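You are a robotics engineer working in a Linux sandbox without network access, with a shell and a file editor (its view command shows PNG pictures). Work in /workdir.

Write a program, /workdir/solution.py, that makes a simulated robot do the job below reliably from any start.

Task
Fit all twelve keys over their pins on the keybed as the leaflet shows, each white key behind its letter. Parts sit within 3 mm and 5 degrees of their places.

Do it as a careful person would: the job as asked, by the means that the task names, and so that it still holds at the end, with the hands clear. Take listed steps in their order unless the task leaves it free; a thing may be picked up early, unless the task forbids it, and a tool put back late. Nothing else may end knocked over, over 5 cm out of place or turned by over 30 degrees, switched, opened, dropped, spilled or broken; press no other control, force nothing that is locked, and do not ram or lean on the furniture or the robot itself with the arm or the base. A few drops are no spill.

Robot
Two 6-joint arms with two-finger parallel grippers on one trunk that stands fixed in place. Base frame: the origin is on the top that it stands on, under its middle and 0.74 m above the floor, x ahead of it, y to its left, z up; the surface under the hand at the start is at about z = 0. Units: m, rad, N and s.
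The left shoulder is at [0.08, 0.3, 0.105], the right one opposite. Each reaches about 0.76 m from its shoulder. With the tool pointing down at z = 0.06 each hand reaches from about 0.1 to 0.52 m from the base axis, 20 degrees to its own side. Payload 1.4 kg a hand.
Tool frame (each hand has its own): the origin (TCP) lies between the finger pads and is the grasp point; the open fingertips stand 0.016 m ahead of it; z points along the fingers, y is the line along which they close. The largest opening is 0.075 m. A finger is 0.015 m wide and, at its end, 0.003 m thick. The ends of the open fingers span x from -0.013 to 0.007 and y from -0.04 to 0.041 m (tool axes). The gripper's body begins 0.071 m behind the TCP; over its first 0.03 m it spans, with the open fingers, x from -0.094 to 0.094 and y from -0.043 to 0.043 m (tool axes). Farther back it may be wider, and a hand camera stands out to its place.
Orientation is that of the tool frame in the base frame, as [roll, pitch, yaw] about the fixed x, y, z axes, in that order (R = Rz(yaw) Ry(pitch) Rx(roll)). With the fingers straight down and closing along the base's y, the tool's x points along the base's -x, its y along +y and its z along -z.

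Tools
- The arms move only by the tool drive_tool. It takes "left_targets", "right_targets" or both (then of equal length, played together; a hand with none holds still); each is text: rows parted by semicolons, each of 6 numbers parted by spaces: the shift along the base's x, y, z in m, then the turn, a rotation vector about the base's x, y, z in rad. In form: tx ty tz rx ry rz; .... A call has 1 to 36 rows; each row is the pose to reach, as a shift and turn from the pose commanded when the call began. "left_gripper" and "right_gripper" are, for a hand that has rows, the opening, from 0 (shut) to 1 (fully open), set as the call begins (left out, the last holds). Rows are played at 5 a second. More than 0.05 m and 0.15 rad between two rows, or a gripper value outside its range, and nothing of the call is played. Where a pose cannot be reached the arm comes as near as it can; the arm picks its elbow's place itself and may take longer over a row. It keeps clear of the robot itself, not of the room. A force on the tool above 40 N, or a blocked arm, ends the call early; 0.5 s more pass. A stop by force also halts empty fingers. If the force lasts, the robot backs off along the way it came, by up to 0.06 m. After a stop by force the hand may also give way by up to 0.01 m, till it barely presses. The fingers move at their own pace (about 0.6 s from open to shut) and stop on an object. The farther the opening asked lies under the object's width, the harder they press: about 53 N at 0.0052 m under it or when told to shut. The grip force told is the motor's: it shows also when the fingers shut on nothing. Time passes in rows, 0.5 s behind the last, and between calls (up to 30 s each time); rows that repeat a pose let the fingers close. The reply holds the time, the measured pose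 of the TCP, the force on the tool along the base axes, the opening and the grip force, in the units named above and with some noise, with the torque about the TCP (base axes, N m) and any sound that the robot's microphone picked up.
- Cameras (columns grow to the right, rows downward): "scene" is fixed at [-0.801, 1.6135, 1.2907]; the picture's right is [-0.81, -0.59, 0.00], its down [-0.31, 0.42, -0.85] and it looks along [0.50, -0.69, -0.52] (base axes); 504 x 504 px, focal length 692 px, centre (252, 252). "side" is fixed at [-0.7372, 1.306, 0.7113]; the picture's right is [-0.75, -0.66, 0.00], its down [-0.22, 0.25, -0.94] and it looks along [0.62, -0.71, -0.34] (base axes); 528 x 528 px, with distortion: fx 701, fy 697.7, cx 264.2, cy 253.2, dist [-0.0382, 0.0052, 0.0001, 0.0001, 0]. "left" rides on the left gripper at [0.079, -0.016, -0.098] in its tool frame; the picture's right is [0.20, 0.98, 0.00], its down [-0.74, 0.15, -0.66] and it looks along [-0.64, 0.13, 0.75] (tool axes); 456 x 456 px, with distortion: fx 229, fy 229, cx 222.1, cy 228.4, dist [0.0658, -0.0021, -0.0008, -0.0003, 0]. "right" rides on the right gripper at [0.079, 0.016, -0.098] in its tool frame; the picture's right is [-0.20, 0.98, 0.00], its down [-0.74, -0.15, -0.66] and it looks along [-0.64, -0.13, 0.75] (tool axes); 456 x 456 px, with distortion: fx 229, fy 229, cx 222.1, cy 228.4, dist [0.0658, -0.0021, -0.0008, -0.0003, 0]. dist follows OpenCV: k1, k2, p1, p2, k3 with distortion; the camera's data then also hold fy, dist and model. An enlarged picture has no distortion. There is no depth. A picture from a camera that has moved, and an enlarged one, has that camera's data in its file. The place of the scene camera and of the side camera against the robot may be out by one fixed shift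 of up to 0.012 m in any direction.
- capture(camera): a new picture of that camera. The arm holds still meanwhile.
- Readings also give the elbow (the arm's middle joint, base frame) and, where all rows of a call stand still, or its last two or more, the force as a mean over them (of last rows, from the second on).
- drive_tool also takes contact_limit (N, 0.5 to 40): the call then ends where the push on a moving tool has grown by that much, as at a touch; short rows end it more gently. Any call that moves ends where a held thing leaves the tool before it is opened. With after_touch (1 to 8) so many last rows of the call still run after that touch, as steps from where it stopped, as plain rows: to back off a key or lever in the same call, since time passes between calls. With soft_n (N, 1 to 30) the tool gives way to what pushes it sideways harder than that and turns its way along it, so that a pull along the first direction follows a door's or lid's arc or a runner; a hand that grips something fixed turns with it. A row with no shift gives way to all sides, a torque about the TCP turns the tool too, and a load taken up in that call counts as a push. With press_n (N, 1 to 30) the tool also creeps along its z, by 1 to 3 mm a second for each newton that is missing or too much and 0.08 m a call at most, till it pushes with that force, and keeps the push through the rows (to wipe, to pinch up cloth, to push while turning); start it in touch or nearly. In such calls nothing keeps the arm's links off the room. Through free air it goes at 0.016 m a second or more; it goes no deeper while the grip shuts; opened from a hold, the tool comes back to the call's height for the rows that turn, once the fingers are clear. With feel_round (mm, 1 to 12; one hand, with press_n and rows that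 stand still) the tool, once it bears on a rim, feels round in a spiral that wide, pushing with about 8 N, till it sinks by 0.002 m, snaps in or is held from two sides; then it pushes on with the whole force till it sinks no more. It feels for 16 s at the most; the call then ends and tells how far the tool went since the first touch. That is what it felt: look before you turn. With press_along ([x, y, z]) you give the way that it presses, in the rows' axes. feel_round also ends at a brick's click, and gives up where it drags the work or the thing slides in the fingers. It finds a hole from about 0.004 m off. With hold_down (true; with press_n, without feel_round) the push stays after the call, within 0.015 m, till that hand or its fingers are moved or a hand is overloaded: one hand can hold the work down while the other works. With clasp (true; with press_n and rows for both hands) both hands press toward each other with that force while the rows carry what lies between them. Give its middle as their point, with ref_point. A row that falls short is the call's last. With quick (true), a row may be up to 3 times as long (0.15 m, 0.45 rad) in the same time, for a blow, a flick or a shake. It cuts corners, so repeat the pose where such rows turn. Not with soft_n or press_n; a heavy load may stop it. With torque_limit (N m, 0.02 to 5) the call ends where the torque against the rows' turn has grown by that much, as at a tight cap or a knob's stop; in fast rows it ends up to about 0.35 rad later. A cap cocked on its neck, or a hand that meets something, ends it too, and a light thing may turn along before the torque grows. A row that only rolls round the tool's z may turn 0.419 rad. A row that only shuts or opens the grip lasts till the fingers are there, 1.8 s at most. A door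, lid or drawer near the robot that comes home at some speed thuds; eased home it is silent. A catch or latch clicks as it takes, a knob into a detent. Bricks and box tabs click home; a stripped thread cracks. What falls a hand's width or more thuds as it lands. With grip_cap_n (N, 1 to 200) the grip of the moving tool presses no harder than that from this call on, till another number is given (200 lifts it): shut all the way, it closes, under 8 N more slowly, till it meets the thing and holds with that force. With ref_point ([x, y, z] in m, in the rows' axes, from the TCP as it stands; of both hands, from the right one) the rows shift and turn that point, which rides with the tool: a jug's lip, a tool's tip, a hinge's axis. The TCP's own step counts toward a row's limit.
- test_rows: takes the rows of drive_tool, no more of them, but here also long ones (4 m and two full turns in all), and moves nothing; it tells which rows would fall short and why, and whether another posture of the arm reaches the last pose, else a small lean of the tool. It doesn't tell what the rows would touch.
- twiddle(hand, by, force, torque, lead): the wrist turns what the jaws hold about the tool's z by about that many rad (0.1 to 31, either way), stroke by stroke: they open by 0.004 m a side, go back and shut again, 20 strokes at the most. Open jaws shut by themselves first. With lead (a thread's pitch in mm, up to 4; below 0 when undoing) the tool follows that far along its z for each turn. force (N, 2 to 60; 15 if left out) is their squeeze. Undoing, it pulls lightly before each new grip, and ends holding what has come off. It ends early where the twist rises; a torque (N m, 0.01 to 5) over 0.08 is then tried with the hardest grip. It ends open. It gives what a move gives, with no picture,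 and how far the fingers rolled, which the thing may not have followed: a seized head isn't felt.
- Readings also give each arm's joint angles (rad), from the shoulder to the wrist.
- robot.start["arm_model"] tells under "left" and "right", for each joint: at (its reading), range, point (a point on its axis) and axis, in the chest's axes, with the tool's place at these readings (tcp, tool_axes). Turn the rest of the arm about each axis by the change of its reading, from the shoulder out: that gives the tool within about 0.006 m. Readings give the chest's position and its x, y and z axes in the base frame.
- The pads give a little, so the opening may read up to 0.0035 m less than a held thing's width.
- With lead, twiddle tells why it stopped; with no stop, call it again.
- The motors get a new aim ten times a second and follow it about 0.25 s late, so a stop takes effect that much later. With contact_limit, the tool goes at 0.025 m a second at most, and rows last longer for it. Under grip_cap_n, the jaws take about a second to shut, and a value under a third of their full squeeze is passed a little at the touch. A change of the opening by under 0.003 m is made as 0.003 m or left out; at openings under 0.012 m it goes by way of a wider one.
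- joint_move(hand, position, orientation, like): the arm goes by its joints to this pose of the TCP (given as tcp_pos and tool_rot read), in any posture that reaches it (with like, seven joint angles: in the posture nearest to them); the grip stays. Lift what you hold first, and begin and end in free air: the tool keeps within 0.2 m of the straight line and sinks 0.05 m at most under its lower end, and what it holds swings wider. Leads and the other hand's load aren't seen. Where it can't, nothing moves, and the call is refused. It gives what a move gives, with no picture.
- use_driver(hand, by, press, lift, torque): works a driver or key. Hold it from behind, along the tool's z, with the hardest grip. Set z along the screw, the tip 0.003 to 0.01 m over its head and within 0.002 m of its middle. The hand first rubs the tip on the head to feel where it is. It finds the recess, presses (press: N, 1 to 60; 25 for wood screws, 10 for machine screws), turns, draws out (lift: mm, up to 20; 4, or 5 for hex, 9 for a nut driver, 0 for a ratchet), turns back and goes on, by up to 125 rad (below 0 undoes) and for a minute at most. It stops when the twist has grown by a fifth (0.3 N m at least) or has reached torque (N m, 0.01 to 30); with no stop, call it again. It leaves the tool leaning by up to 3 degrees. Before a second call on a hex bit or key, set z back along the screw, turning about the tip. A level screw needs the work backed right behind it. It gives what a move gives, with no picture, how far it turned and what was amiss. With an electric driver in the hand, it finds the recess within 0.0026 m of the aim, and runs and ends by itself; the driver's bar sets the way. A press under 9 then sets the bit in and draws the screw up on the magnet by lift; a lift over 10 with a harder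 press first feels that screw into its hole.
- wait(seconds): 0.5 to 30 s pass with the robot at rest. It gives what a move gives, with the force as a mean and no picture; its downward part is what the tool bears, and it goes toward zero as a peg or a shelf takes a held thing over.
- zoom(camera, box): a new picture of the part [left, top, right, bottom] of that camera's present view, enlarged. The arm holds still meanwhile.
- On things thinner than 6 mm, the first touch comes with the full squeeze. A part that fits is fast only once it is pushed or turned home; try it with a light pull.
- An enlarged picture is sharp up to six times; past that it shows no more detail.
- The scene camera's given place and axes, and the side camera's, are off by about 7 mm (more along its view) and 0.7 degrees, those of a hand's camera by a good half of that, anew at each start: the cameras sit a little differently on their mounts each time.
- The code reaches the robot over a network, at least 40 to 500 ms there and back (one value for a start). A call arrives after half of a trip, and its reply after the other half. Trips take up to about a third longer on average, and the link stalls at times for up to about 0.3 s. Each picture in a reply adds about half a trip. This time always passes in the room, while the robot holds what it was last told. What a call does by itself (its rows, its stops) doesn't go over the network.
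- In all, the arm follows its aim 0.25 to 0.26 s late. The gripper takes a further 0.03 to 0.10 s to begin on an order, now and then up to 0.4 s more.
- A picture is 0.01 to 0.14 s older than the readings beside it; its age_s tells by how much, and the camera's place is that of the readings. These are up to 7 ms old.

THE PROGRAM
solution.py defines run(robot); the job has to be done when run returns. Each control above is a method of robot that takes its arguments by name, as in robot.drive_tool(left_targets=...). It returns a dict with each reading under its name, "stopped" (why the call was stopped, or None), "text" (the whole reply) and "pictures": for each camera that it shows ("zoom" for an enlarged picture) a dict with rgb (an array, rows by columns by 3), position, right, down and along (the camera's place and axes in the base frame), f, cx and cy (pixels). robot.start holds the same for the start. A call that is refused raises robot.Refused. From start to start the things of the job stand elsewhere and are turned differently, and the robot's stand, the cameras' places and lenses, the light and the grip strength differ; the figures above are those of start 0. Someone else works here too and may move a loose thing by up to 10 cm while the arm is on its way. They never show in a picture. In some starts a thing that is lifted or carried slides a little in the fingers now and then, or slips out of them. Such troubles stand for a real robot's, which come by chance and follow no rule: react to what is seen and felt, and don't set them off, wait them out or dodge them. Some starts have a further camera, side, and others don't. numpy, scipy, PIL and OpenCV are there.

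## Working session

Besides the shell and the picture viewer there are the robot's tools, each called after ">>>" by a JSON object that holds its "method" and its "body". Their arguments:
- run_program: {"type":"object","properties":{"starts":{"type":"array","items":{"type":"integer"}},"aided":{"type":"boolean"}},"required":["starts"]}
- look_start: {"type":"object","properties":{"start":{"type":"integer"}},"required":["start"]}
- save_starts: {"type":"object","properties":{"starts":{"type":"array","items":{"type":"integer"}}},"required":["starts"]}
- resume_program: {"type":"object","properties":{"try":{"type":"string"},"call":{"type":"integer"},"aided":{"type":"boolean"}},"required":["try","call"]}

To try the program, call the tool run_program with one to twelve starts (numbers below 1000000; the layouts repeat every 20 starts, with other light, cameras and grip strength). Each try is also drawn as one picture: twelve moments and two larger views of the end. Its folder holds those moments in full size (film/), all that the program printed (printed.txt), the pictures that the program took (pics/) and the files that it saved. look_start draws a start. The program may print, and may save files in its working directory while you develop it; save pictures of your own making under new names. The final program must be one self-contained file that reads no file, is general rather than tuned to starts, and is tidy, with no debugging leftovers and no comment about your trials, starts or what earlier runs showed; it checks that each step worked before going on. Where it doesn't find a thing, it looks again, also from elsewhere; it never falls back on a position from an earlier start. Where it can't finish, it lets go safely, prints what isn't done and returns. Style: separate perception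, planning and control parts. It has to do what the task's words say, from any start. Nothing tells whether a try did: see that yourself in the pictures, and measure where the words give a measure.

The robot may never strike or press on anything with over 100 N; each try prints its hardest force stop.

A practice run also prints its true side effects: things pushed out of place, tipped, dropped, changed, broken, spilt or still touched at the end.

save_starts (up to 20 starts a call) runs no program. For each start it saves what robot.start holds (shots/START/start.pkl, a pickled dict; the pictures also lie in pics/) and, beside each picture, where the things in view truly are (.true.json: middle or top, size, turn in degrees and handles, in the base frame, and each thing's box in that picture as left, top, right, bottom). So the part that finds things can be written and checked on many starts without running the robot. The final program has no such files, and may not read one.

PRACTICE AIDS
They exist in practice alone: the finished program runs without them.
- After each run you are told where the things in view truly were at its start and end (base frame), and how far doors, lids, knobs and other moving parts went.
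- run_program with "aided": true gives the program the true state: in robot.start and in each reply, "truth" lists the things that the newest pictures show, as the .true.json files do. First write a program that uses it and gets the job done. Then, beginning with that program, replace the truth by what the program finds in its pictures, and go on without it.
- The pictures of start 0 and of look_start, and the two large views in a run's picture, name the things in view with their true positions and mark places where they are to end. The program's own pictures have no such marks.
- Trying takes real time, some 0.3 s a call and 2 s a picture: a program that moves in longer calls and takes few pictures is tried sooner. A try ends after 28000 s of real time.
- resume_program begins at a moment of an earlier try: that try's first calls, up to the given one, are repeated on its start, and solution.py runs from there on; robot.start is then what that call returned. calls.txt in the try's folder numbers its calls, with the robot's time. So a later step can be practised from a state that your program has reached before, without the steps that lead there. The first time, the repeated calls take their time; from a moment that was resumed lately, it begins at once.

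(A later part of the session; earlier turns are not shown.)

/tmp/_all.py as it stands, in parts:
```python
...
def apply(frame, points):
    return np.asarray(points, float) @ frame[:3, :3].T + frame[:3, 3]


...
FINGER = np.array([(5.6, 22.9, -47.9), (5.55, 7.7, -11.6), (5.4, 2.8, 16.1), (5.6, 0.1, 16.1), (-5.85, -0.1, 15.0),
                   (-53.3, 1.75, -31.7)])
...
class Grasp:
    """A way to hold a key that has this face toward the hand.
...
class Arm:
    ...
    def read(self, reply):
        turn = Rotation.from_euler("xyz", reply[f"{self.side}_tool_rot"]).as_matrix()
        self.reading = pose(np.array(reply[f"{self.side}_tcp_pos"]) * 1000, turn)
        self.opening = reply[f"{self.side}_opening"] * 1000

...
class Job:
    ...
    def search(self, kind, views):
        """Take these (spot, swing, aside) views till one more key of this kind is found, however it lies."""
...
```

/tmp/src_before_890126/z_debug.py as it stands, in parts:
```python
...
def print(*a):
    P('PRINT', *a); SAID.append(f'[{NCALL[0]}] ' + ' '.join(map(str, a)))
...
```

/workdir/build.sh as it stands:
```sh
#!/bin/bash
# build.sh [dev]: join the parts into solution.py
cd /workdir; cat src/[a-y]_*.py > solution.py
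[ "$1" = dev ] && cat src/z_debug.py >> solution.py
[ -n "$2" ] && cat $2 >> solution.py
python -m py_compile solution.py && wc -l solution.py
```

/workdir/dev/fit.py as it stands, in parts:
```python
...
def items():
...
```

```bash
cd /workdir; export OMP_NUM_THREADS=1 OPENBLAS_NUM_THREADS=1; cat runs/028_*/log.txt | grep PLAN | grep -o "play [0-9.]*" | sort | uniq -c; ./build.sh; python dev/undef.py solution.py; awk 'length>120' solution.py; grep -n -iE "debug|pickle|open\(|truth|start [0-9]|trial" solution.py; diff -r /tmp/src_before_890126 src; python -c "import solution" && echo imports
```

```text
      2 play 14
    197 play 20
      3 play 6.5
      3 play 9
1858 solution.py
unused {'white_key', 'run'}
unused methods []
933:        return least_squares(lambda trial: difference(tool, self.tool(trial)) * np.repeat((1, 200), 3), start,
diff -r /tmp/src_before_890126/b_see.py src/b_see.py
25a26
>     blocked: tuple = ()  # stations at which the fingers have failed to get round the key where it lies
diff -r /tmp/src_before_890126/c_plan.py src/c_plan.py
8c8
< STOPOVER_ROOM = 24.0
---
> STOPOVER_ROOM = 30.0
66c66
<                for x in np.linspace(FINGER[2, 0], FINGER[4, 0] - back, 3)
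---
>                for x in np.linspace(FINGER[2, 0], FINGER[4, 0] - back, 3 + back // 10)
77c77,80
<     """The grasp with as much play as the things round the key leave the fingers; None if there is too little."""
---
>     """The grasp with as much play as the things round the key leave the fingers; None if there is too little.
> 
>     Fingers with more play are aimed less exactly, so they need room to spare.
>     """
79,80c82,83
<     for play in (20, 14, 9, 6.5):
<         if room(bodies, apply(tool, hand_points(grasp.width + 1, grasp.width + play)), tool[:3, 2]).min() > 1.5:
---
>     for play, spare in ((20, 8), (14, 5), (9, 3), (6.5, 0)):
>         if room(bodies, apply(tool, hand_points(grasp.width + 1, grasp.width + play + spare)), tool[:3, 2]).min() > 1.5:
158c161
<     merits = np.minimum(rooms, STOPOVER_ROOM + 10) - np.abs(places[:, 2]) - np.abs(places[:, 1]) / 100
---
>     merits = np.minimum(rooms, STOPOVER_ROOM + 4) - np.abs(places[:, 2]) - np.abs(places[:, 1]) / 100
223a227,228
>         if start is self.key.pose and transfer.grasp.station in self.key.blocked:
>             return None
diff -r /tmp/src_before_890126/d_control.py src/d_control.py
111,112c111,112
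<         """Move gently to a pose nearby, and stop at a touch."""
<         return self.follow([goal], stride, contact_limit=TOUCH)
---
>         """Move gently to a pose nearby, stop at a touch, and return whether the tool has got there."""
>         return self.follow([goal], stride, contact_limit=TOUCH) and np.linalg.norm((self.tool - goal)[:3, 3]) < 16
168,169c168,170
<                 raise Setback("the fingers met something beside the key")
<         raise Setback("the hand doesn't settle at the key")
---
>                 break
>         key.blocked += (grasp.station,)
>         raise Setback("the fingers don't get round the key")
179c180,181
<         key.pose, key.slack, key.held, self.load = inverse(self.mount) @ in_tool, IN_FINGERS, True, key
---
>         key.pose, key.slack, key.held, key.blocked = inverse(self.mount) @ in_tool, IN_FINGERS, True, ()
>         self.load = key
imports
```

>>> {"method": "run_program", "body": {"starts": [6000,6001,6002,6013,6027,6040,6041,6055,17764,28886,39919,450008]}}

```text
start 6000: the program ran to its end; ended at 773 s after 426 calls; force stops 0; side effects: none; picture: runs/029_start6000/film.png
truly, at the start (base frame, m): white piano key middle [0.385, 0.368, 0.022], turned -180.0 degrees; white piano key middle [0.33, -0.128, 0.022], turned 0.0 degrees; white piano key middle [0.22, 0.368, 0.022], turned -180.0 degrees; white piano key middle [0.44, -0.128, 0.022], turned 0.0 degrees; white piano key middle [0.495, 0.368, 0.022], turned -180.0 degrees; white piano key middle [0.33, 0.368, 0.022], turned -180.0 degrees; white piano key middle [0.275, -0.128, 0.022], turned 0.0 degrees; black piano key middle [0.275, 0.343, 0.028], turned -180.0 degrees; black piano key middle [0.44, 0.343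, 0.028], turned -180.0 degrees; black piano key middle [0.22, -0.103, 0.028], turned 0.0 degrees; black piano key middle [0.385, -0.103, 0.028], turned 0.0 degrees; black piano key middle [0.495, -0.103, 0.028], turned 0.0 degrees; keybed frame middle [0.382, 0.12, 0.03], turned -90.0 degrees; keybed kit board middle [0.345, 0.12, 0.006], turned -90.0 degrees; keybed leaflet middle [0.636, 0.131, 0.133], turned -89.0 degrees; address label middle [0.32, -0.61, 0.075], turned -90.0 degrees
truly, at the end (base frame, m): white piano key middle [0.387, 0.19, 0.044], turned -90.0 degrees; white piano key middle [0.388, 0.167, 0.044], turned -90.0 degrees; white piano key middle [0.387, 0.144, 0.044], turned -90.0 degrees; white piano key middle [0.387, 0.12, 0.044], turned -90.0 degrees; white piano key middle [0.387, 0.096, 0.044], turned -90.0 degrees; white piano key middle [0.387, 0.073, 0.044], turned -90.0 degrees; white piano key middle [0.387, 0.05, 0.044], turned -90.0 degrees; black piano key middle [0.412, 0.153, 0.05], turned -90.0 degrees; black piano key middle [0.412, 0.181, 0.05], turned -90.0 degrees; black piano key middle [0.412, 0.085, 0.05], turned -90.0 degrees; black piano key middle [0.412, 0.112, 0.05], turned -90.0 degrees; black piano key middle [0.412, 0.058, 0.05], turned -90.0 degrees; keybed frame middle [0.382, 0.12, 0.03], turned -90.0 degrees; keybed kit board middle [0.345, 0.12, 0.006], turned -90.0 degrees; address label middle [0.32, -0.61, 0.075], turned -90.0 degrees; label feeder middle [0.346, -0.61, 0.038], turned -90.0 degrees
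All twelve keys are fitted.

start 6001: the program ran to its end; ended at 837 s after 414 calls; force stops 0; side effects: none; picture: runs/029_start6001/film.png
truly, at the start (base frame, m): white piano key middle [0.385, 0.318, 0.022], turned -180.0 degrees; white piano key middle [0.33, -0.178, 0.022], turned 0.0 degrees; white piano key middle [0.22, 0.318, 0.022], turned -180.0 degrees; white piano key middle [0.44, -0.178, 0.022], turned 0.0 degrees; white piano key middle [0.495, 0.318, 0.022], turned -180.0 degrees; white piano key middle [0.33, 0.318, 0.022], turned -180.0 degrees; white piano key middle [0.275, -0.178, 0.022], turned 0.0 degrees; black piano key middle [0.275, 0.293, 0.028], turned -180.0 degrees; black piano key middle [0.44, 0.293, 0.028], turned -180.0 degrees; black piano key middle [0.22, -0.153, 0.028], turned 0.0 degrees; black piano key middle [0.385, -0.153, 0.028], turned 0.0 degrees; black piano key middle [0.495, -0.153, 0.028], turned 0.0 degrees; keybed frame middle [0.382, 0.07, 0.03], turned -90.0 degrees; keybed kit board middle [0.345, 0.07, 0.006], turned -90.0 degrees; keybed leaflet middle [0.63, 0.098, 0.133], turned -90.0 degrees; address label middle [0.32, -0.66, 0.075], turned -90.0 degrees
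truly, at the end (base frame, m): white piano key middle [0.387, 0.14, 0.044], turned -90.0 degrees; white piano key middle [0.388, 0.117, 0.044], turned -90.0 degrees; white piano key middle [0.388, 0.093, 0.044], turned -90.0 degrees; white piano key middle [0.388, 0.07, 0.044], turned -90.0 degrees; white piano key middle [0.388, 0.047, 0.044], turned -90.0 degrees; white piano key middle [0.388, 0.023, 0.044], turned -90.0 degrees; white piano key middle [0.388, -0.001, 0.044], turned -90.0 degrees; black piano key middle [0.412, 0.131, 0.05], turned -90.0 degrees; black piano key middle [0.412, 0.102, 0.05], turned -90.0 degrees; black piano key middle [0.412, 0.035, 0.05], turned -90.0 degrees; black piano key middle [0.412, 0.062, 0.05], turned -90.0 degrees; black piano key middle [0.412, 0.008, 0.05], turned -90.0 degrees; keybed frame middle [0.382, 0.07, 0.03], turned -90.0 degrees; keybed kit board middle [0.345, 0.07, 0.006], turned -90.0 degrees; blue patch lead middle [0.255, 0.689, 0.003]; address label middle [0.32, -0.66, 0.075], turned -90.0 degrees
All twelve keys are fitted.

start 6002: the program ran to its end; ended at 686 s after 394 calls; force stops 0; side effects: none; picture: runs/029_start6002/film.png
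truly, at the start (base frame, m): white piano key middle [0.385, 0.318, 0.022], turned -180.0 degrees; white piano key middle [0.33, -0.178, 0.022], turned 0.0 degrees; white piano key middle [0.22, 0.318, 0.022], turned -180.0 degrees; white piano key middle [0.44, -0.178, 0.022], turned 0.0 degrees; white piano key middle [0.495, 0.318, 0.022], turned -180.0 degrees; white piano key middle [0.33, 0.318, 0.022], turned -180.0 degrees; white piano key middle [0.275, -0.178, 0.022], turned 0.0 degrees; black piano key middle [0.275, 0.293, 0.028], turned -180.0 degrees; black piano key middle [0.44, 0.293, 0.028], turned -180.0 degrees; black piano key middle [0.22, -0.153, 0.028], turned 0.0 degrees; black piano key middle [0.385, -0.153, 0.028], turned 0.0 degrees; black piano key middle [0.495, -0.153, 0.028], turned 0.0 degrees; keybed frame middle [0.382, 0.07, 0.03], turned -90.0 degrees; keybed kit board middle [0.345, 0.07, 0.006], turned -90.0 degrees; keybed leaflet middle [0.63, 0.07, 0.133], turned -90.0 degrees; address label middle [0.32, -0.66, 0.075], turned -90.0 degrees
truly, at the end (base frame, m): white piano key middle [0.388, 0.14, 0.044], turned -90.0 degrees; white piano key middle [0.388, 0.117, 0.044], turned -90.0 degrees; white piano key middle [0.387, 0.093, 0.044], turned -90.0 degrees; white piano key middle [0.387, 0.07, 0.044], turned -90.0 degrees; white piano key middle [0.387, 0.046, 0.044], turned -90.0 degrees; white piano key middle [0.387, 0.023, 0.044], turned -90.0 degrees; white piano key middle [0.387, 0.0, 0.044], turned -90.0 degrees; black piano key middle [0.412, 0.131, 0.05], turned -90.0 degrees; black piano key middle [0.412, 0.103, 0.05], turned -90.0 degrees; black piano key middle [0.411, 0.035, 0.05], turned -90.0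 degrees; black piano key middle [0.412, 0.062, 0.05], turned -90.0 degrees; black piano key middle [0.412, 0.008, 0.05], turned -90.0 degrees; keybed frame middle [0.382, 0.07, 0.03], turned -90.0 degrees; keybed kit board middle [0.345, 0.07, 0.006], turned -90.0 degrees; address label middle [0.32, -0.66, 0.075], turned -90.0 degrees; label feeder middle [0.346, -0.66, 0.038], turned -90.0 degrees
All twelve keys are fitted.

start 6013: the program ran to its end; ended at 707 s after 379 calls; force stops 0; side effects: none; picture: runs/029_start6013/film.png
truly, at the start (base frame, m): white piano key middle [0.385, 0.318, 0.022], turned -180.0 degrees; white piano key middle [0.33, -0.178, 0.022], turned 0.0 degrees; white piano key middle [0.22, 0.318, 0.022], turned -180.0 degrees; white piano key middle [0.44, -0.178, 0.022], turned 0.0 degrees; white piano key middle [0.495, 0.318, 0.022], turned -180.0 degrees; white piano key middle [0.33, 0.318, 0.022], turned -180.0 degrees; white piano key middle [0.275, -0.178, 0.022], turned 0.0 degrees; black piano key middle [0.275, 0.293, 0.028], turned -180.0 degrees; black piano key middle [0.44, 0.293, 0.028], turned -180.0 degrees; black piano key middle [0.22, -0.153, 0.028], turned 0.0 degrees; black piano key middle [0.385, -0.153, 0.028], turned 0.0 degrees; black piano key middle [0.495, -0.153, 0.028], turned 0.0 degrees; keybed frame middle [0.382, 0.07, 0.03], turned -90.0 degrees; keybed kit board middle [0.345, 0.07, 0.006], turned -90.0 degrees; keybed leaflet middle [0.63, 0.07, 0.133], turned -90.0 degrees; address label middle [0.32, -0.66, 0.075], turned -90.0 degrees
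truly, at the end (base frame, m): white piano key middle [0.387, 0.14, 0.044], turned -90.0 degrees; white piano key middle [0.387, 0.117, 0.044], turned -90.0 degrees; white piano key middle [0.387, 0.094, 0.044], turned -90.0 degrees; white piano key middle [0.387, 0.07, 0.044], turned -90.0 degrees; white piano key middle [0.387, 0.046, 0.044], turned -90.0 degrees; white piano key middle [0.387, 0.023, 0.044], turned -90.0 degrees; white piano key middle [0.387, 0.0, 0.044], turned -90.0 degrees; black piano key middle [0.412, 0.131, 0.05], turned -90.0 degrees; black piano key middle [0.412, 0.102, 0.05], turned -90.0 degrees; black piano key middle [0.412, 0.035, 0.05], turned -90.0 degrees; black piano key middle [0.412, 0.062, 0.05], turned -90.0 degrees; black piano key middle [0.412, 0.008, 0.05], turned -90.0 degrees; keybed frame middle [0.382, 0.07, 0.03], turned -90.0 degrees; keybed kit board middle [0.345, 0.07, 0.006], turned -90.0 degrees; address label middle [0.32, -0.66, 0.075], turned -90.0 degrees; label feeder middle [0.346, -0.66, 0.038], turned -90.0 degrees
All twelve keys are fitted.

start 6027: the program ran to its end; ended at 747 s after 365 calls; force stops 0; side effects: none; picture: runs/029_start6027/film.png
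truly, at the start (base frame, m): white piano key middle [0.385, 0.318, 0.022], turned -180.0 degrees; white piano key middle [0.33, -0.178, 0.022], turned 0.0 degrees; white piano key middle [0.22, 0.318, 0.022], turned -180.0 degrees; white piano key middle [0.44, -0.178, 0.022], turned 0.0 degrees; white piano key middle [0.495, 0.318, 0.022], turned -180.0 degrees; white piano key middle [0.33, 0.318, 0.022], turned -180.0 degrees; white piano key middle [0.275, -0.178, 0.022], turned 0.0 degrees; black piano key middle [0.275, 0.293, 0.028], turned -180.0 degrees; black piano key middle [0.44, 0.293, 0.028], turned -180.0 degrees; black piano key middle [0.22, -0.153, 0.028], turned 0.0 degrees; black piano key middle [0.385, -0.153, 0.028], turned 0.0 degrees; black piano key middle [0.495, -0.153, 0.028], turned 0.0 degrees; keybed frame middle [0.382, 0.07, 0.03], turned -90.0 degrees; keybed kit board middle [0.345, 0.07, 0.006], turned -90.0 degrees; keybed leaflet middle [0.63, 0.07, 0.133], turned -90.0 degrees; address label middle [0.32, -0.66, 0.075], turned -90.0 degrees
truly, at the end (base frame, m): white piano key middle [0.387, 0.14, 0.044], turned -90.0 degrees; white piano key middle [0.388, 0.117, 0.044], turned -90.0 degrees; white piano key middle [0.388, 0.093, 0.044], turned -90.0 degrees; white piano key middle [0.387, 0.07, 0.044], turned -90.0 degrees; white piano key middle [0.387, 0.047, 0.044], turned -90.0 degrees; white piano key middle [0.387, 0.023, 0.044], turned -90.0 degrees; white piano key middle [0.387, 0.0, 0.044], turned -90.0 degrees; black piano key middle [0.412, 0.131, 0.05], turned -90.0 degrees; black piano key middle [0.412, 0.102, 0.05], turned -90.0 degrees; black piano key middle [0.412, 0.035, 0.05], turned -90.0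 degrees; black piano key middle [0.412, 0.061, 0.05], turned -90.0 degrees; black piano key middle [0.412, 0.008, 0.05], turned -90.0 degrees; keybed frame middle [0.382, 0.07, 0.03], turned -90.0 degrees; keybed kit board middle [0.345, 0.07, 0.006], turned -90.0 degrees; address label middle [0.32, -0.66, 0.075], turned -90.0 degrees; label feeder middle [0.346, -0.66, 0.038], turned -90.0 degrees
All twelve keys are fitted.

start 6040: the program ran to its end; ended at 897 s after 420 calls; force stops 0; side effects: none; picture: runs/029_start6040/film.png
truly, at the start (base frame, m): white piano key middle [0.385, 0.368, 0.022], turned -180.0 degrees; white piano key middle [0.33, -0.128, 0.022], turned 0.0 degrees; white piano key middle [0.22, 0.368, 0.022], turned -180.0 degrees; white piano key middle [0.44, -0.128, 0.022], turned 0.0 degrees; white piano key middle [0.495, 0.368, 0.022], turned -180.0 degrees; white piano key middle [0.33, 0.368, 0.022], turned -180.0 degrees; white piano key middle [0.275, -0.128, 0.022], turned 0.0 degrees; black piano key middle [0.275, 0.343, 0.028], turned -180.0 degrees; black piano key middle [0.44, 0.343, 0.028], turned -180.0 degrees; black piano key middle [0.22, -0.103, 0.028], turned 0.0 degrees; black piano key middle [0.385, -0.103, 0.028], turned 0.0 degrees; black piano key middle [0.495, -0.103, 0.028], turned 0.0 degrees; keybed frame middle [0.382, 0.12, 0.03], turned -90.0 degrees; keybed kit board middle [0.345, 0.12, 0.006], turned -90.0 degrees; keybed leaflet middle [0.636, 0.131, 0.133], turned -89.0 degrees; address label middle [0.32, -0.61, 0.075], turned -90.0 degrees
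truly, at the end (base frame, m): white piano key middle [0.387, 0.19, 0.044], turned -90.0 degrees; white piano key middle [0.388, 0.167, 0.044], turned -90.0 degrees; white piano key middle [0.387, 0.143, 0.044], turned -90.0 degrees; white piano key middle [0.387, 0.12, 0.044], turned -90.0 degrees; white piano key middle [0.387, 0.096, 0.044], turned -90.0 degrees; white piano key middle [0.388, 0.073, 0.044], turned -90.0 degrees; white piano key middle [0.387, 0.05, 0.044], turned -90.0 degrees; black piano key middle [0.412, 0.181, 0.05], turned -90.0 degrees; black piano key middle [0.412, 0.153, 0.05], turned -90.0 degrees; black piano key middle [0.412, 0.085, 0.05], turned -90.0 degrees; black piano key middle [0.412, 0.112, 0.05], turned -90.0 degrees; black piano key middle [0.412, 0.058, 0.05], turned -90.0 degrees; keybed frame middle [0.382, 0.12, 0.03], turned -90.0 degrees; keybed kit board middle [0.345, 0.12, 0.006], turned -90.0 degrees; address label middle [0.32, -0.61, 0.075], turned -90.0 degrees; label feeder middle [0.346, -0.61, 0.038], turned -90.0 degrees
All twelve keys are fitted.

start 6041: the program ran to its end; ended at 807 s after 403 calls; force stops 0; side effects: none; picture: runs/029_start6041/film.png
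truly, at the start (base frame, m): white piano key middle [0.385, 0.318, 0.022], turned -180.0 degrees; white piano key middle [0.33, -0.178, 0.022], turned 0.0 degrees; white piano key middle [0.22, 0.318, 0.022], turned -180.0 degrees; white piano key middle [0.44, -0.178, 0.022], turned 0.0 degrees; white piano key middle [0.495, 0.318, 0.022], turned -180.0 degrees; white piano key middle [0.33, 0.318, 0.022], turned -180.0 degrees; white piano key middle [0.275, -0.178, 0.022], turned 0.0 degrees; black piano key middle [0.275, 0.293, 0.028], turned -180.0 degrees; black piano key middle [0.44, 0.293, 0.028], turned -180.0 degrees; black piano key middle [0.22, -0.153, 0.028], turned 0.0 degrees; black piano key middle [0.385, -0.153, 0.028], turned 0.0 degrees; black piano key middle [0.495, -0.153, 0.028], turned 0.0 degrees; keybed frame middle [0.382, 0.07, 0.03], turned -90.0 degrees; keybed kit board middle [0.345, 0.07, 0.006], turned -90.0 degrees; keybed leaflet middle [0.63, 0.098, 0.133], turned -90.0 degrees; address label middle [0.32, -0.66, 0.075], turned -90.0 degrees
truly, at the end (base frame, m): white piano key middle [0.387, 0.14, 0.044], turned -90.0 degrees; white piano key middle [0.388, 0.117, 0.044], turned -90.0 degrees; white piano key middle [0.387, 0.094, 0.044], turned -90.0 degrees; white piano key middle [0.387, 0.07, 0.044], turned -90.0 degrees; white piano key middle [0.387, 0.046, 0.044], turned -90.0 degrees; white piano key middle [0.387, 0.023, 0.044], turned -90.0 degrees; white piano key middle [0.387, 0.0, 0.044], turned -90.0 degrees; black piano key middle [0.412, 0.131, 0.05], turned -90.0 degrees; black piano key middle [0.411, 0.102, 0.05], turned -90.0 degrees; black piano key middle [0.411, 0.035, 0.05], turned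 -90.0 degrees; black piano key middle [0.412, 0.062, 0.05], turned -90.0 degrees; black piano key middle [0.412, 0.008, 0.05], turned -90.0 degrees; keybed frame middle [0.382, 0.07, 0.03], turned -90.0 degrees; keybed kit board middle [0.345, 0.07, 0.006], turned -90.0 degrees; blue patch lead middle [0.255, 0.689, 0.003]; address label middle [0.32, -0.66, 0.075], turned -90.0 degrees
All twelve keys are fitted.

start 6055: the program ran to its end; ended at 768 s after 376 calls; force stops 0; side effects: none; picture: runs/029_start6055/film.png
truly, at the start (base frame, m): white piano key middle [0.385, 0.318, 0.022], turned -180.0 degrees; white piano key middle [0.33, -0.178, 0.022], turned 0.0 degrees; white piano key middle [0.22, 0.318, 0.022], turned -180.0 degrees; white piano key middle [0.44, -0.178, 0.022], turned 0.0 degrees; white piano key middle [0.495, 0.318, 0.022], turned -180.0 degrees; white piano key middle [0.33, 0.318, 0.022], turned -180.0 degrees; white piano key middle [0.275, -0.178, 0.022], turned 0.0 degrees; black piano key middle [0.275, 0.293, 0.028], turned -180.0 degrees; black piano key middle [0.44, 0.293, 0.028], turned -180.0 degrees; black piano key middle [0.22, -0.153, 0.028], turned 0.0 degrees; black piano key middle [0.385, -0.153, 0.028], turned 0.0 degrees; black piano key middle [0.495, -0.153, 0.028], turned 0.0 degrees; keybed frame middle [0.382, 0.07, 0.03], turned -90.0 degrees; keybed kit board middle [0.345, 0.07, 0.006], turned -90.0 degrees; keybed leaflet middle [0.63, 0.07, 0.133], turned -90.0 degrees; address label middle [0.32, -0.66, 0.075], turned -90.0 degrees
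truly, at the end (base frame, m): white piano key middle [0.388, 0.14, 0.044], turned -90.0 degrees; white piano key middle [0.388, 0.117, 0.044], turned -90.0 degrees; white piano key middle [0.387, 0.093, 0.044], turned -90.0 degrees; white piano key middle [0.387, 0.07, 0.044], turned -90.0 degrees; white piano key middle [0.387, 0.046, 0.044], turned -90.0 degrees; white piano key middle [0.387, 0.023, 0.044], turned -90.0 degrees; white piano key middle [0.387, 0.0, 0.044], turned -90.0 degrees; black piano key middle [0.412, 0.131, 0.05], turned -90.0 degrees; black piano key middle [0.412, 0.103, 0.05], turned -90.0 degrees; black piano key middle [0.412, 0.035, 0.05], turned -90.0 degrees; black piano key middle [0.412, 0.061, 0.05], turned -90.0 degrees; black piano key middle [0.412, 0.008, 0.05], turned -90.0 degrees; keybed frame middle [0.382, 0.07, 0.03], turned -90.0 degrees; keybed kit board middle [0.345, 0.07, 0.006], turned -90.0 degrees; address label middle [0.32, -0.66, 0.075], turned -90.0 degrees; label feeder middle [0.346, -0.66, 0.038], turned -90.0 degrees
Key D: the fingers didn't shut on the key.
All twelve keys are fitted.

start 17764: the program ran to its end; ended at 844 s after 412 calls; force stops 0; side effects: none; picture: runs/029_start17764/film.png
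truly, at the start (base frame, m): white piano key middle [0.385, 0.318, 0.022], turned -180.0 degrees; white piano key middle [0.33, -0.178, 0.022], turned 0.0 degrees; white piano key middle [0.22, 0.318, 0.022], turned -180.0 degrees; white piano key middle [0.44, -0.178, 0.022], turned 0.0 degrees; white piano key middle [0.495, 0.318, 0.022], turned -180.0 degrees; white piano key middle [0.33, 0.318, 0.022], turned -180.0 degrees; white piano key middle [0.275, -0.178, 0.022], turned 0.0 degrees; black piano key middle [0.275, 0.293, 0.028], turned -180.0 degrees; black piano key middle [0.44, 0.293, 0.028], turned -180.0 degrees; black piano key middle [0.22, -0.153, 0.028], turned 0.0 degrees; black piano key middle [0.385, -0.153, 0.028], turned 0.0 degrees; black piano key middle [0.495, -0.153, 0.028], turned 0.0 degrees; keybed frame middle [0.382, 0.07, 0.03], turned -90.0 degrees; keybed kit board middle [0.345, 0.07, 0.006], turned -90.0 degrees; keybed leaflet middle [0.63, 0.07, 0.133], turned -90.0 degrees; address label middle [0.32, -0.66, 0.075], turned -90.0 degrees
truly, at the end (base frame, m): white piano key middle [0.387, 0.141, 0.044], turned -90.0 degrees; white piano key middle [0.388, 0.117, 0.044], turned -90.0 degrees; white piano key middle [0.387, 0.094, 0.044], turned -90.0 degrees; white piano key middle [0.387, 0.07, 0.044], turned -90.0 degrees; white piano key middle [0.387, 0.046, 0.044], turned -90.0 degrees; white piano key middle [0.388, 0.023, 0.044], turned -90.0 degrees; white piano key middle [0.387, 0.0, 0.044], turned -90.0 degrees; black piano key middle [0.412, 0.131, 0.05], turned -90.0 degrees; black piano key middle [0.412, 0.103, 0.05], turned -90.0 degrees; black piano key middle [0.412, 0.035, 0.05], turned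 -90.0 degrees; black piano key middle [0.412, 0.062, 0.05], turned -90.0 degrees; black piano key middle [0.412, 0.008, 0.05], turned -90.0 degrees; keybed frame middle [0.382, 0.07, 0.03], turned -90.0 degrees; keybed kit board middle [0.345, 0.07, 0.006], turned -90.0 degrees; address label middle [0.32, -0.66, 0.075], turned -90.0 degrees; label feeder middle [0.346, -0.66, 0.038], turned -90.0 degrees
All twelve keys are fitted.

start 28886: the program ran to its end; ended at 902 s after 426 calls; force stops 0; side effects: none; picture: runs/029_start28886/film.png
truly, at the start (base frame, m): white piano key middle [0.385, 0.318, 0.022], turned -180.0 degrees; white piano key middle [0.33, -0.178, 0.022], turned 0.0 degrees; white piano key middle [0.22, 0.318, 0.022], turned -180.0 degrees; white piano key middle [0.44, -0.178, 0.022], turned 0.0 degrees; white piano key middle [0.495, 0.318, 0.022], turned -180.0 degrees; white piano key middle [0.33, 0.318, 0.022], turned -180.0 degrees; white piano key middle [0.275, -0.178, 0.022], turned 0.0 degrees; black piano key middle [0.275, 0.293, 0.028], turned -180.0 degrees; black piano key middle [0.44, 0.293, 0.028], turned -180.0 degrees; black piano key middle [0.22, -0.153, 0.028], turned 0.0 degrees; black piano key middle [0.385, -0.153, 0.028], turned 0.0 degrees; black piano key middle [0.495, -0.153, 0.028], turned 0.0 degrees; keybed frame middle [0.382, 0.07, 0.03], turned -90.0 degrees; keybed kit board middle [0.345, 0.07, 0.006], turned -90.0 degrees; keybed leaflet middle [0.63, 0.07, 0.133], turned -90.0 degrees; address label middle [0.32, -0.66, 0.075], turned -90.0 degrees
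truly, at the end (base frame, m): white piano key middle [0.388, 0.14, 0.044], turned -90.0 degrees; white piano key middle [0.388, 0.117, 0.044], turned -90.0 degrees; white piano key middle [0.388, 0.093, 0.044], turned -90.0 degrees; white piano key middle [0.387, 0.07, 0.044], turned -90.0 degrees; white piano key middle [0.387, 0.047, 0.044], turned -90.0 degrees; white piano key middle [0.387, 0.023, 0.044], turned -90.0 degrees; white piano key middle [0.387, -0.001, 0.044], turned -90.0 degrees; black piano key middle [0.412, 0.131, 0.05], turned -90.0 degrees; black piano key middle [0.412, 0.103, 0.05], turned -90.0 degrees; black piano key middle [0.412, 0.035, 0.05], turned -90.0 degrees; black piano key middle [0.412, 0.062, 0.05], turned -90.0 degrees; black piano key middle [0.412, 0.008, 0.05], turned -90.0 degrees; keybed frame middle [0.382, 0.07, 0.03], turned -90.0 degrees; keybed kit board middle [0.345, 0.07, 0.006], turned -90.0 degrees; address label middle [0.32, -0.66, 0.075], turned -90.0 degrees; label feeder middle [0.346, -0.66, 0.038], turned -90.0 degrees
Key D: the key has slipped from the fingers.
All twelve keys are fitted.

start 39919: the program ran to its end; ended at 761 s after 373 calls; force stops 0; side effects: none; picture: runs/029_start39919/film.png
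truly, at the start (base frame, m): white piano key middle [0.385, 0.318, 0.022], turned -180.0 degrees; white piano key middle [0.33, -0.178, 0.022], turned 0.0 degrees; white piano key middle [0.22, 0.318, 0.022], turned -180.0 degrees; white piano key middle [0.44, -0.178, 0.022], turned 0.0 degrees; white piano key middle [0.495, 0.318, 0.022], turned -180.0 degrees; white piano key middle [0.33, 0.318, 0.022], turned -180.0 degrees; white piano key middle [0.275, -0.178, 0.022], turned 0.0 degrees; black piano key middle [0.275, 0.293, 0.028], turned -180.0 degrees; black piano key middle [0.44, 0.293, 0.028], turned -180.0 degrees; black piano key middle [0.22, -0.153, 0.028], turned 0.0 degrees; black piano key middle [0.385, -0.153, 0.028], turned 0.0 degrees; black piano key middle [0.495, -0.153, 0.028], turned 0.0 degrees; keybed frame middle [0.382, 0.07, 0.03], turned -90.0 degrees; keybed kit board middle [0.345, 0.07, 0.006], turned -90.0 degrees; keybed leaflet middle [0.63, 0.07, 0.133], turned -90.0 degrees; address label middle [0.32, -0.66, 0.075], turned -90.0 degrees
truly, at the end (base frame, m): white piano key middle [0.387, 0.14, 0.044], turned -90.0 degrees; white piano key middle [0.388, 0.117, 0.044], turned -90.0 degrees; white piano key middle [0.387, 0.093, 0.044], turned -90.0 degrees; white piano key middle [0.387, 0.07, 0.044], turned -90.0 degrees; white piano key middle [0.387, 0.046, 0.044], turned -90.0 degrees; white piano key middle [0.387, 0.023, 0.044], turned -90.0 degrees; white piano key middle [0.388, 0.0, 0.044], turned -90.0 degrees; black piano key middle [0.412, 0.131, 0.05], turned -90.0 degrees; black piano key middle [0.412, 0.103, 0.05], turned -90.0 degrees; black piano key middle [0.412, 0.035, 0.05], turned -90.0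 degrees; black piano key middle [0.412, 0.062, 0.05], turned -90.0 degrees; black piano key middle [0.412, 0.008, 0.05], turned -90.0 degrees; keybed frame middle [0.382, 0.07, 0.03], turned -90.0 degrees; keybed kit board middle [0.345, 0.07, 0.006], turned -90.0 degrees; address label middle [0.32, -0.66, 0.075], turned -90.0 degrees; label feeder middle [0.346, -0.66, 0.038], turned -90.0 degrees
Key C: the key has slipped from the fingers.
Key A: the key has slipped from the fingers.
All twelve keys are fitted.

start 450008: the program ran to its end; ended at 693 s after 359 calls; force stops 0; side effects: none; picture: runs/029_start450008/film.png
truly, at the start (base frame, m): white piano key middle [0.385, 0.318, 0.022], turned -180.0 degrees; white piano key middle [0.33, -0.178, 0.022], turned 0.0 degrees; white piano key middle [0.22, 0.318, 0.022], turned -180.0 degrees; white piano key middle [0.44, -0.178, 0.022], turned 0.0 degrees; white piano key middle [0.495, 0.318, 0.022], turned -180.0 degrees; white piano key middle [0.33, 0.318, 0.022], turned -180.0 degrees; white piano key middle [0.275, -0.178, 0.022], turned 0.0 degrees; black piano key middle [0.275, 0.293, 0.028], turned -180.0 degrees; black piano key middle [0.44, 0.293, 0.028], turned -180.0 degrees; black piano key middle [0.22, -0.153, 0.028], turned 0.0 degrees; black piano key middle [0.385, -0.153, 0.028], turned 0.0 degrees; black piano key middle [0.495, -0.153, 0.028], turned 0.0 degrees; keybed frame middle [0.382, 0.07, 0.03], turned -90.0 degrees; keybed kit board middle [0.345, 0.07, 0.006], turned -90.0 degrees; keybed leaflet middle [0.63, 0.07, 0.133], turned -90.0 degrees; address label middle [0.32, -0.66, 0.075], turned -90.0 degrees
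truly, at the end (base frame, m): white piano key middle [0.388, 0.141, 0.044], turned -90.0 degrees; white piano key middle [0.388, 0.117, 0.044], turned -90.0 degrees; white piano key middle [0.388, 0.094, 0.044], turned -90.0 degrees; white piano key middle [0.387, 0.07, 0.044], turned -90.0 degrees; white piano key middle [0.387, 0.047, 0.044], turned -90.0 degrees; white piano key middle [0.388, 0.023, 0.044], turned -90.0 degrees; white piano key middle [0.387, 0.0, 0.044], turned -90.0 degrees; black piano key middle [0.412, 0.131, 0.05], turned -90.0 degrees; black piano key middle [0.412, 0.103, 0.05], turned -90.0 degrees; black piano key middle [0.411, 0.035, 0.05], turned -90.0 degrees; black piano key middle [0.411, 0.062, 0.05], turned -90.0 degrees; black piano key middle [0.411, 0.008, 0.05], turned -90.0 degrees; keybed kit board middle [0.345, 0.07, 0.006], turned -90.0 degrees; keybed frame middle [0.382, 0.07, 0.03], turned -90.0 degrees; address label middle [0.32, -0.66, 0.075], turned -90.0 degrees; label feeder middle [0.346, -0.66, 0.038], turned -90.0 degrees
All twelve keys are fitted.
```

View /workdir/runs/029_start39919/film.png

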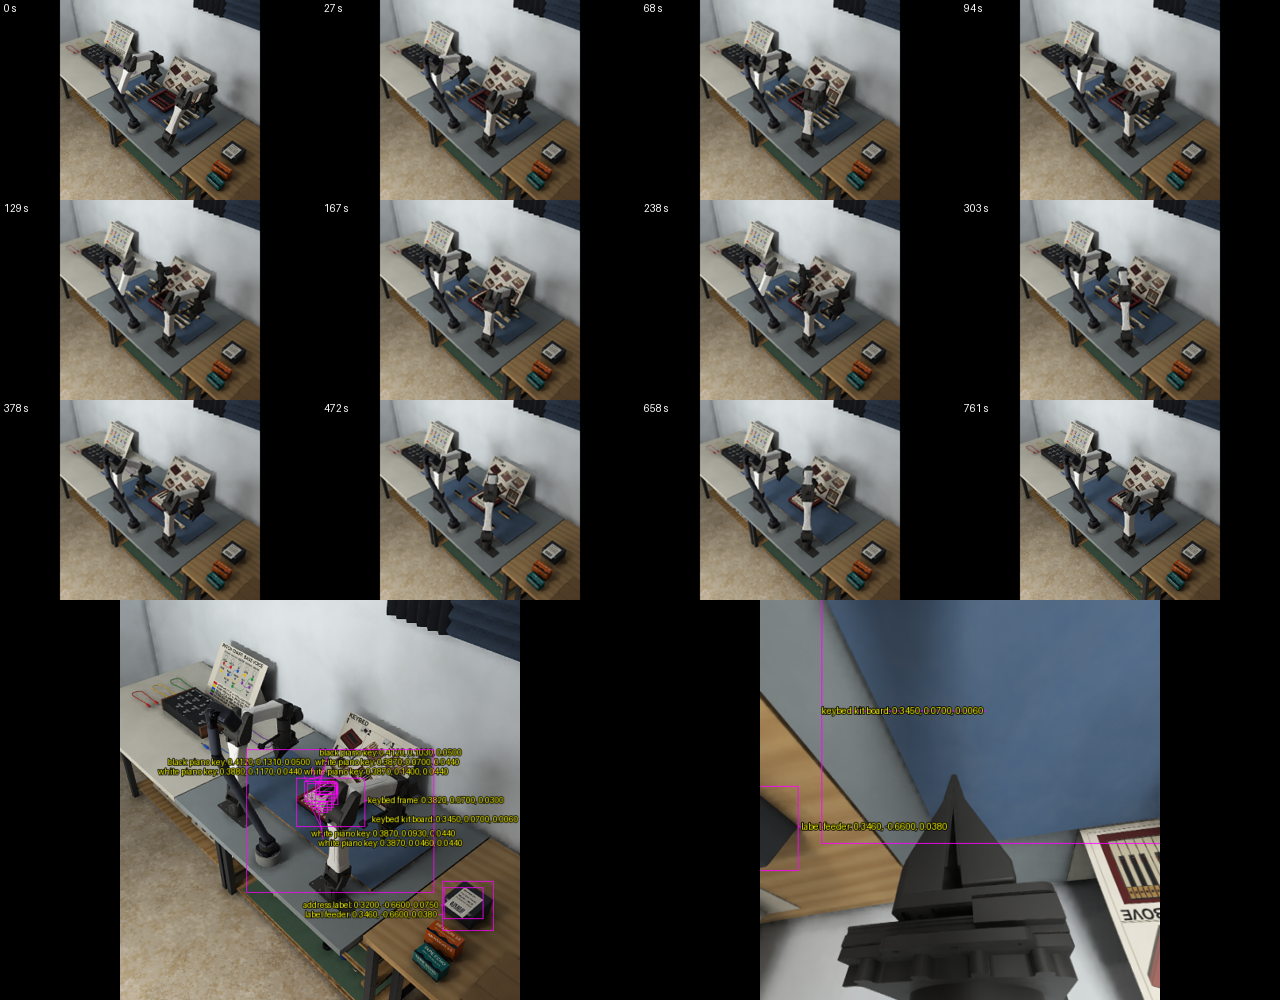

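```bash
cd /workdir; ls runs/029_start6055; sed -n 56,84p runs/029_start6055/calls.txt | cut -c1-170; ls runs/029_start6055/pics | head -5;  ls runs/029_start6055/pics | wc -l; grep -c . runs/029_start39919/calls.txt; grep -i -E "left the|stopp" runs/029_start{39919,28886}/calls.txt | cut -c1-200
```

```text
calls.txt
film
film.png
pics
printed.txt
solution.py
56 128.8 s drive_tool
57 134.9 s drive_tool
58 135.2 s capture
59 138.2 s drive_tool
60 138.4 s capture
61 140.4 s drive_tool
62 140.6 s capture
63 142.9 s drive_tool
64 144.6 s drive_tool
65 146.6 s drive_tool
66 147.8 s drive_tool
67 154.0 s drive_tool
68 154.9 s capture
69 167.8 s drive_tool
70 168.1 s capture
71 171.0 s drive_tool
72 171.3 s capture
73 173.0 s drive_tool
74 173.2 s capture
75 175.5 s drive_tool
76 177.7 s drive_tool
77 177.9 s capture
78 179.7 s drive_tool
79 187.9 s drive_tool
80 189.9 s drive_tool
81 190.2 s capture
82 193.8 s drive_tool
83 195.6 s drive_tool
84 197.4 s drive_tool
000_left.json
000_left.png
000_right.json
000_right.png
000_scene.json
314
373
```

```bash
cd /workdir; ls runs/029_start6055/pics | grep png | sed -n 20,40p; python - <<'EOF'
import cv2,glob,numpy as np
fs=sorted(glob.glob('/workdir/runs/029_start6055/pics/*.png'))
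import re
sel=[f for f in fs if 58<=int(re.search(r'(\d+)_\w+\.png',f).group(1))<=74]
print(sel)
EOF
```

```text
046_right.png
051_left.png
053_left.png
057_left.png
061_left.png
063_left.png
065_left.png
068_left.png
071_left.png
077_right.png
079_right.png
081_right.png
089_right.png
092_right.png
094_right.png
096_right.png
100_right.png
105_right.png
109_right.png
115_left.png
117_left.png
['/workdir/runs/029_start6055/pics/061_left.png', '/workdir/runs/029_start6055/pics/063_left.png', '/workdir/runs/029_start6055/pics/065_left.png', '/workdir/runs/029_start6055/pics/068_left.png', '/workdir/runs/029_start6055/pics/071_left.png']
```

```bash
cd /workdir; python - <<'EOF'
import cv2,glob,numpy as np
d='/workdir/runs/029_start6055/pics/'
ims=[]
for n in ('077','079','081','089','092','096'):
    im=cv2.imread(d+n+'_right.png')[:340]; cv2.putText(im,n,(5,330),0,.7,(0,255,255),2); ims.append(im)
cv2.imwrite('pics/m.png',np.vstack([np.hstack(ims[:3]),np.hstack(ims[3:])]))
EOF
```

```text
(no output)
```

View /workdir/pics/m.png

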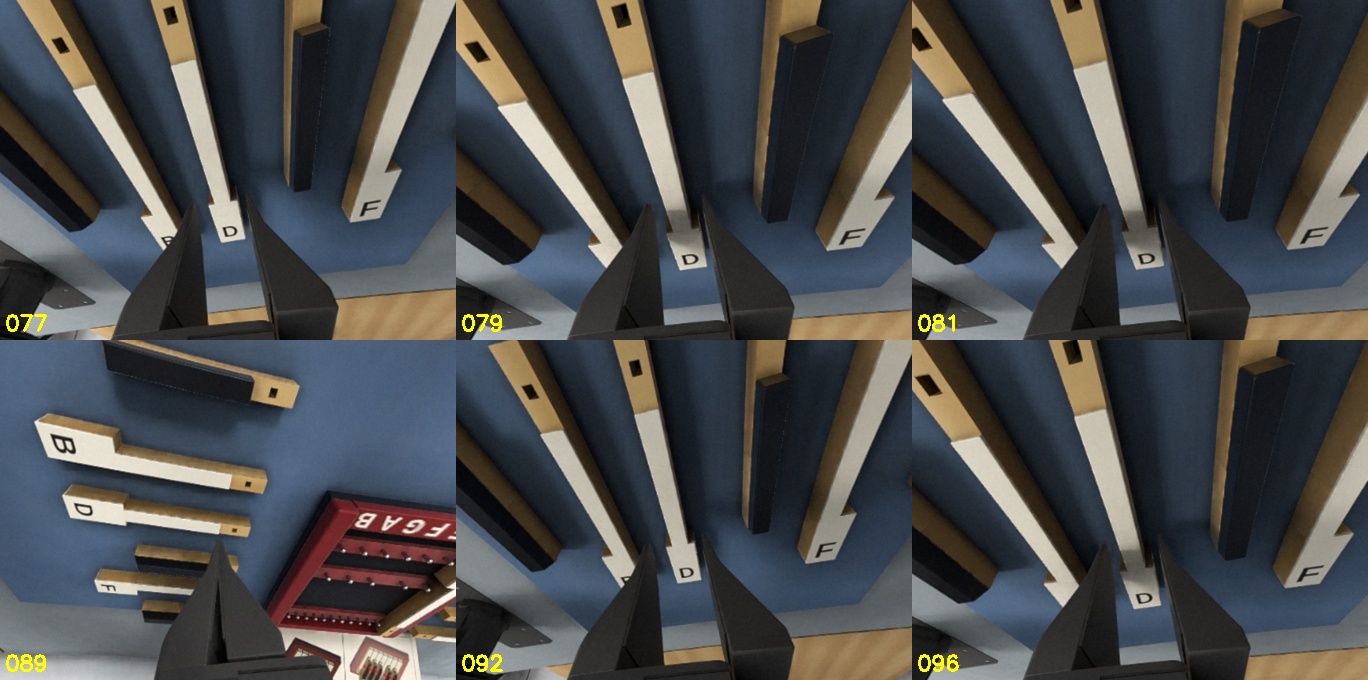

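```bash
cd /workdir; export OMP_NUM_THREADS=1 OPENBLAS_NUM_THREADS=1; python - <<'EOF'
import glob,re,collections
n=collections.Counter(); ops=collections.defaultdict(list)
for f in sorted(glob.glob('runs/02[0-8]*/log.txt')):
    plan=None
    for l in open(f):
        if 'PLAN' in l: plan=l
        if plan and re.search(r"gripper': 0(\.0)?\}",l) and re.search(r'drive . 4 \(-?0.0 -?0.0 -?0.0',l):
            k=(re.search(r'station (\d+)',plan).group(1),'rev' in plan,re.search(r'face (\d)',plan).group(1)); ops[k].append(float(re.search(r'op ([\d.]+)',l).group(1)))
        if "didn't shut" in l: print(f,l.strip(),plan.strip())
for k,v in sorted(ops.items()): print(k,len(v),min(v),max(v),sorted(v)[-4:])
EOF
python - <<'EOF'
exec(open('/workdir/dev/lib.py').read())
# clearance between the finger's wide side and a white key's head, along the key, at the key's top
for st,pitch in product((66,),(2,8,14,20,26,32)):
    g=Grasp('D',0,st,10,pitch,True); e=apply(g.tool,np.linspace(FINGER[4],FINGER[5],400)); e=e[e[:,2]<19.6]
    print(st,pitch,'gap to the head %.1f'%(e[:,0].min()-46.7))
EOF
```

```text
('104', False, '1') 2 10.2 17.1 [10.2, 17.1]
('104', False, '3') 6 0.0 17.0 [10.3, 16.8, 16.9, 17.0]
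('110', True, '0') 1 11.6 11.6 [11.6]
('140', False, '1') 2 11.4 17.3 [11.4, 17.3]
('25', False, '0') 16 0.0 10.3 [10.2, 10.2, 10.2, 10.3]
('25', False, '3') 1 30.6 30.6 [30.6]
('45', False, '0') 531 0.0 10.5 [10.4, 10.4, 10.4, 10.5]
('45', False, '3') 2 30.9 31.0 [30.9, 31.0]
('66', False, '0') 640 0.0 11.6 [11.6, 11.6, 11.6, 11.6]
('66', False, '1') 1 18.9 18.9 [18.9]
('66', True, '0') 52 0.0 11.6 [11.6, 11.6, 11.6, 11.6]
('88', False, '0') 16 0.0 11.6 [11.5, 11.6, 11.6, 11.6]
('88', True, '0') 1 11.6 11.6 [11.6]
66 2 gap to the head -0.1
66 8 gap to the head 2.6
66 14 gap to the head 4.8
66 20 gap to the head 6.6
66 26 gap to the head 8.2
66 32 gap to the head 9.6
```

```bash
cd /workdir; cmp solution.py runs/029_start450008/solution.py && echo "same as the build that ran"; grep -n -E "^# (Geometry|The kit|Perception|Planning|Control|The job)|^def run" solution.py; grep -c "open(" solution.py
```

```text
same as the build that ran
23:# Geometry
164:# The kit and the gripper
305:# Perception
1098:# Planning
1359:# Control
1641:# The job
1852:def run(robot):
0
```

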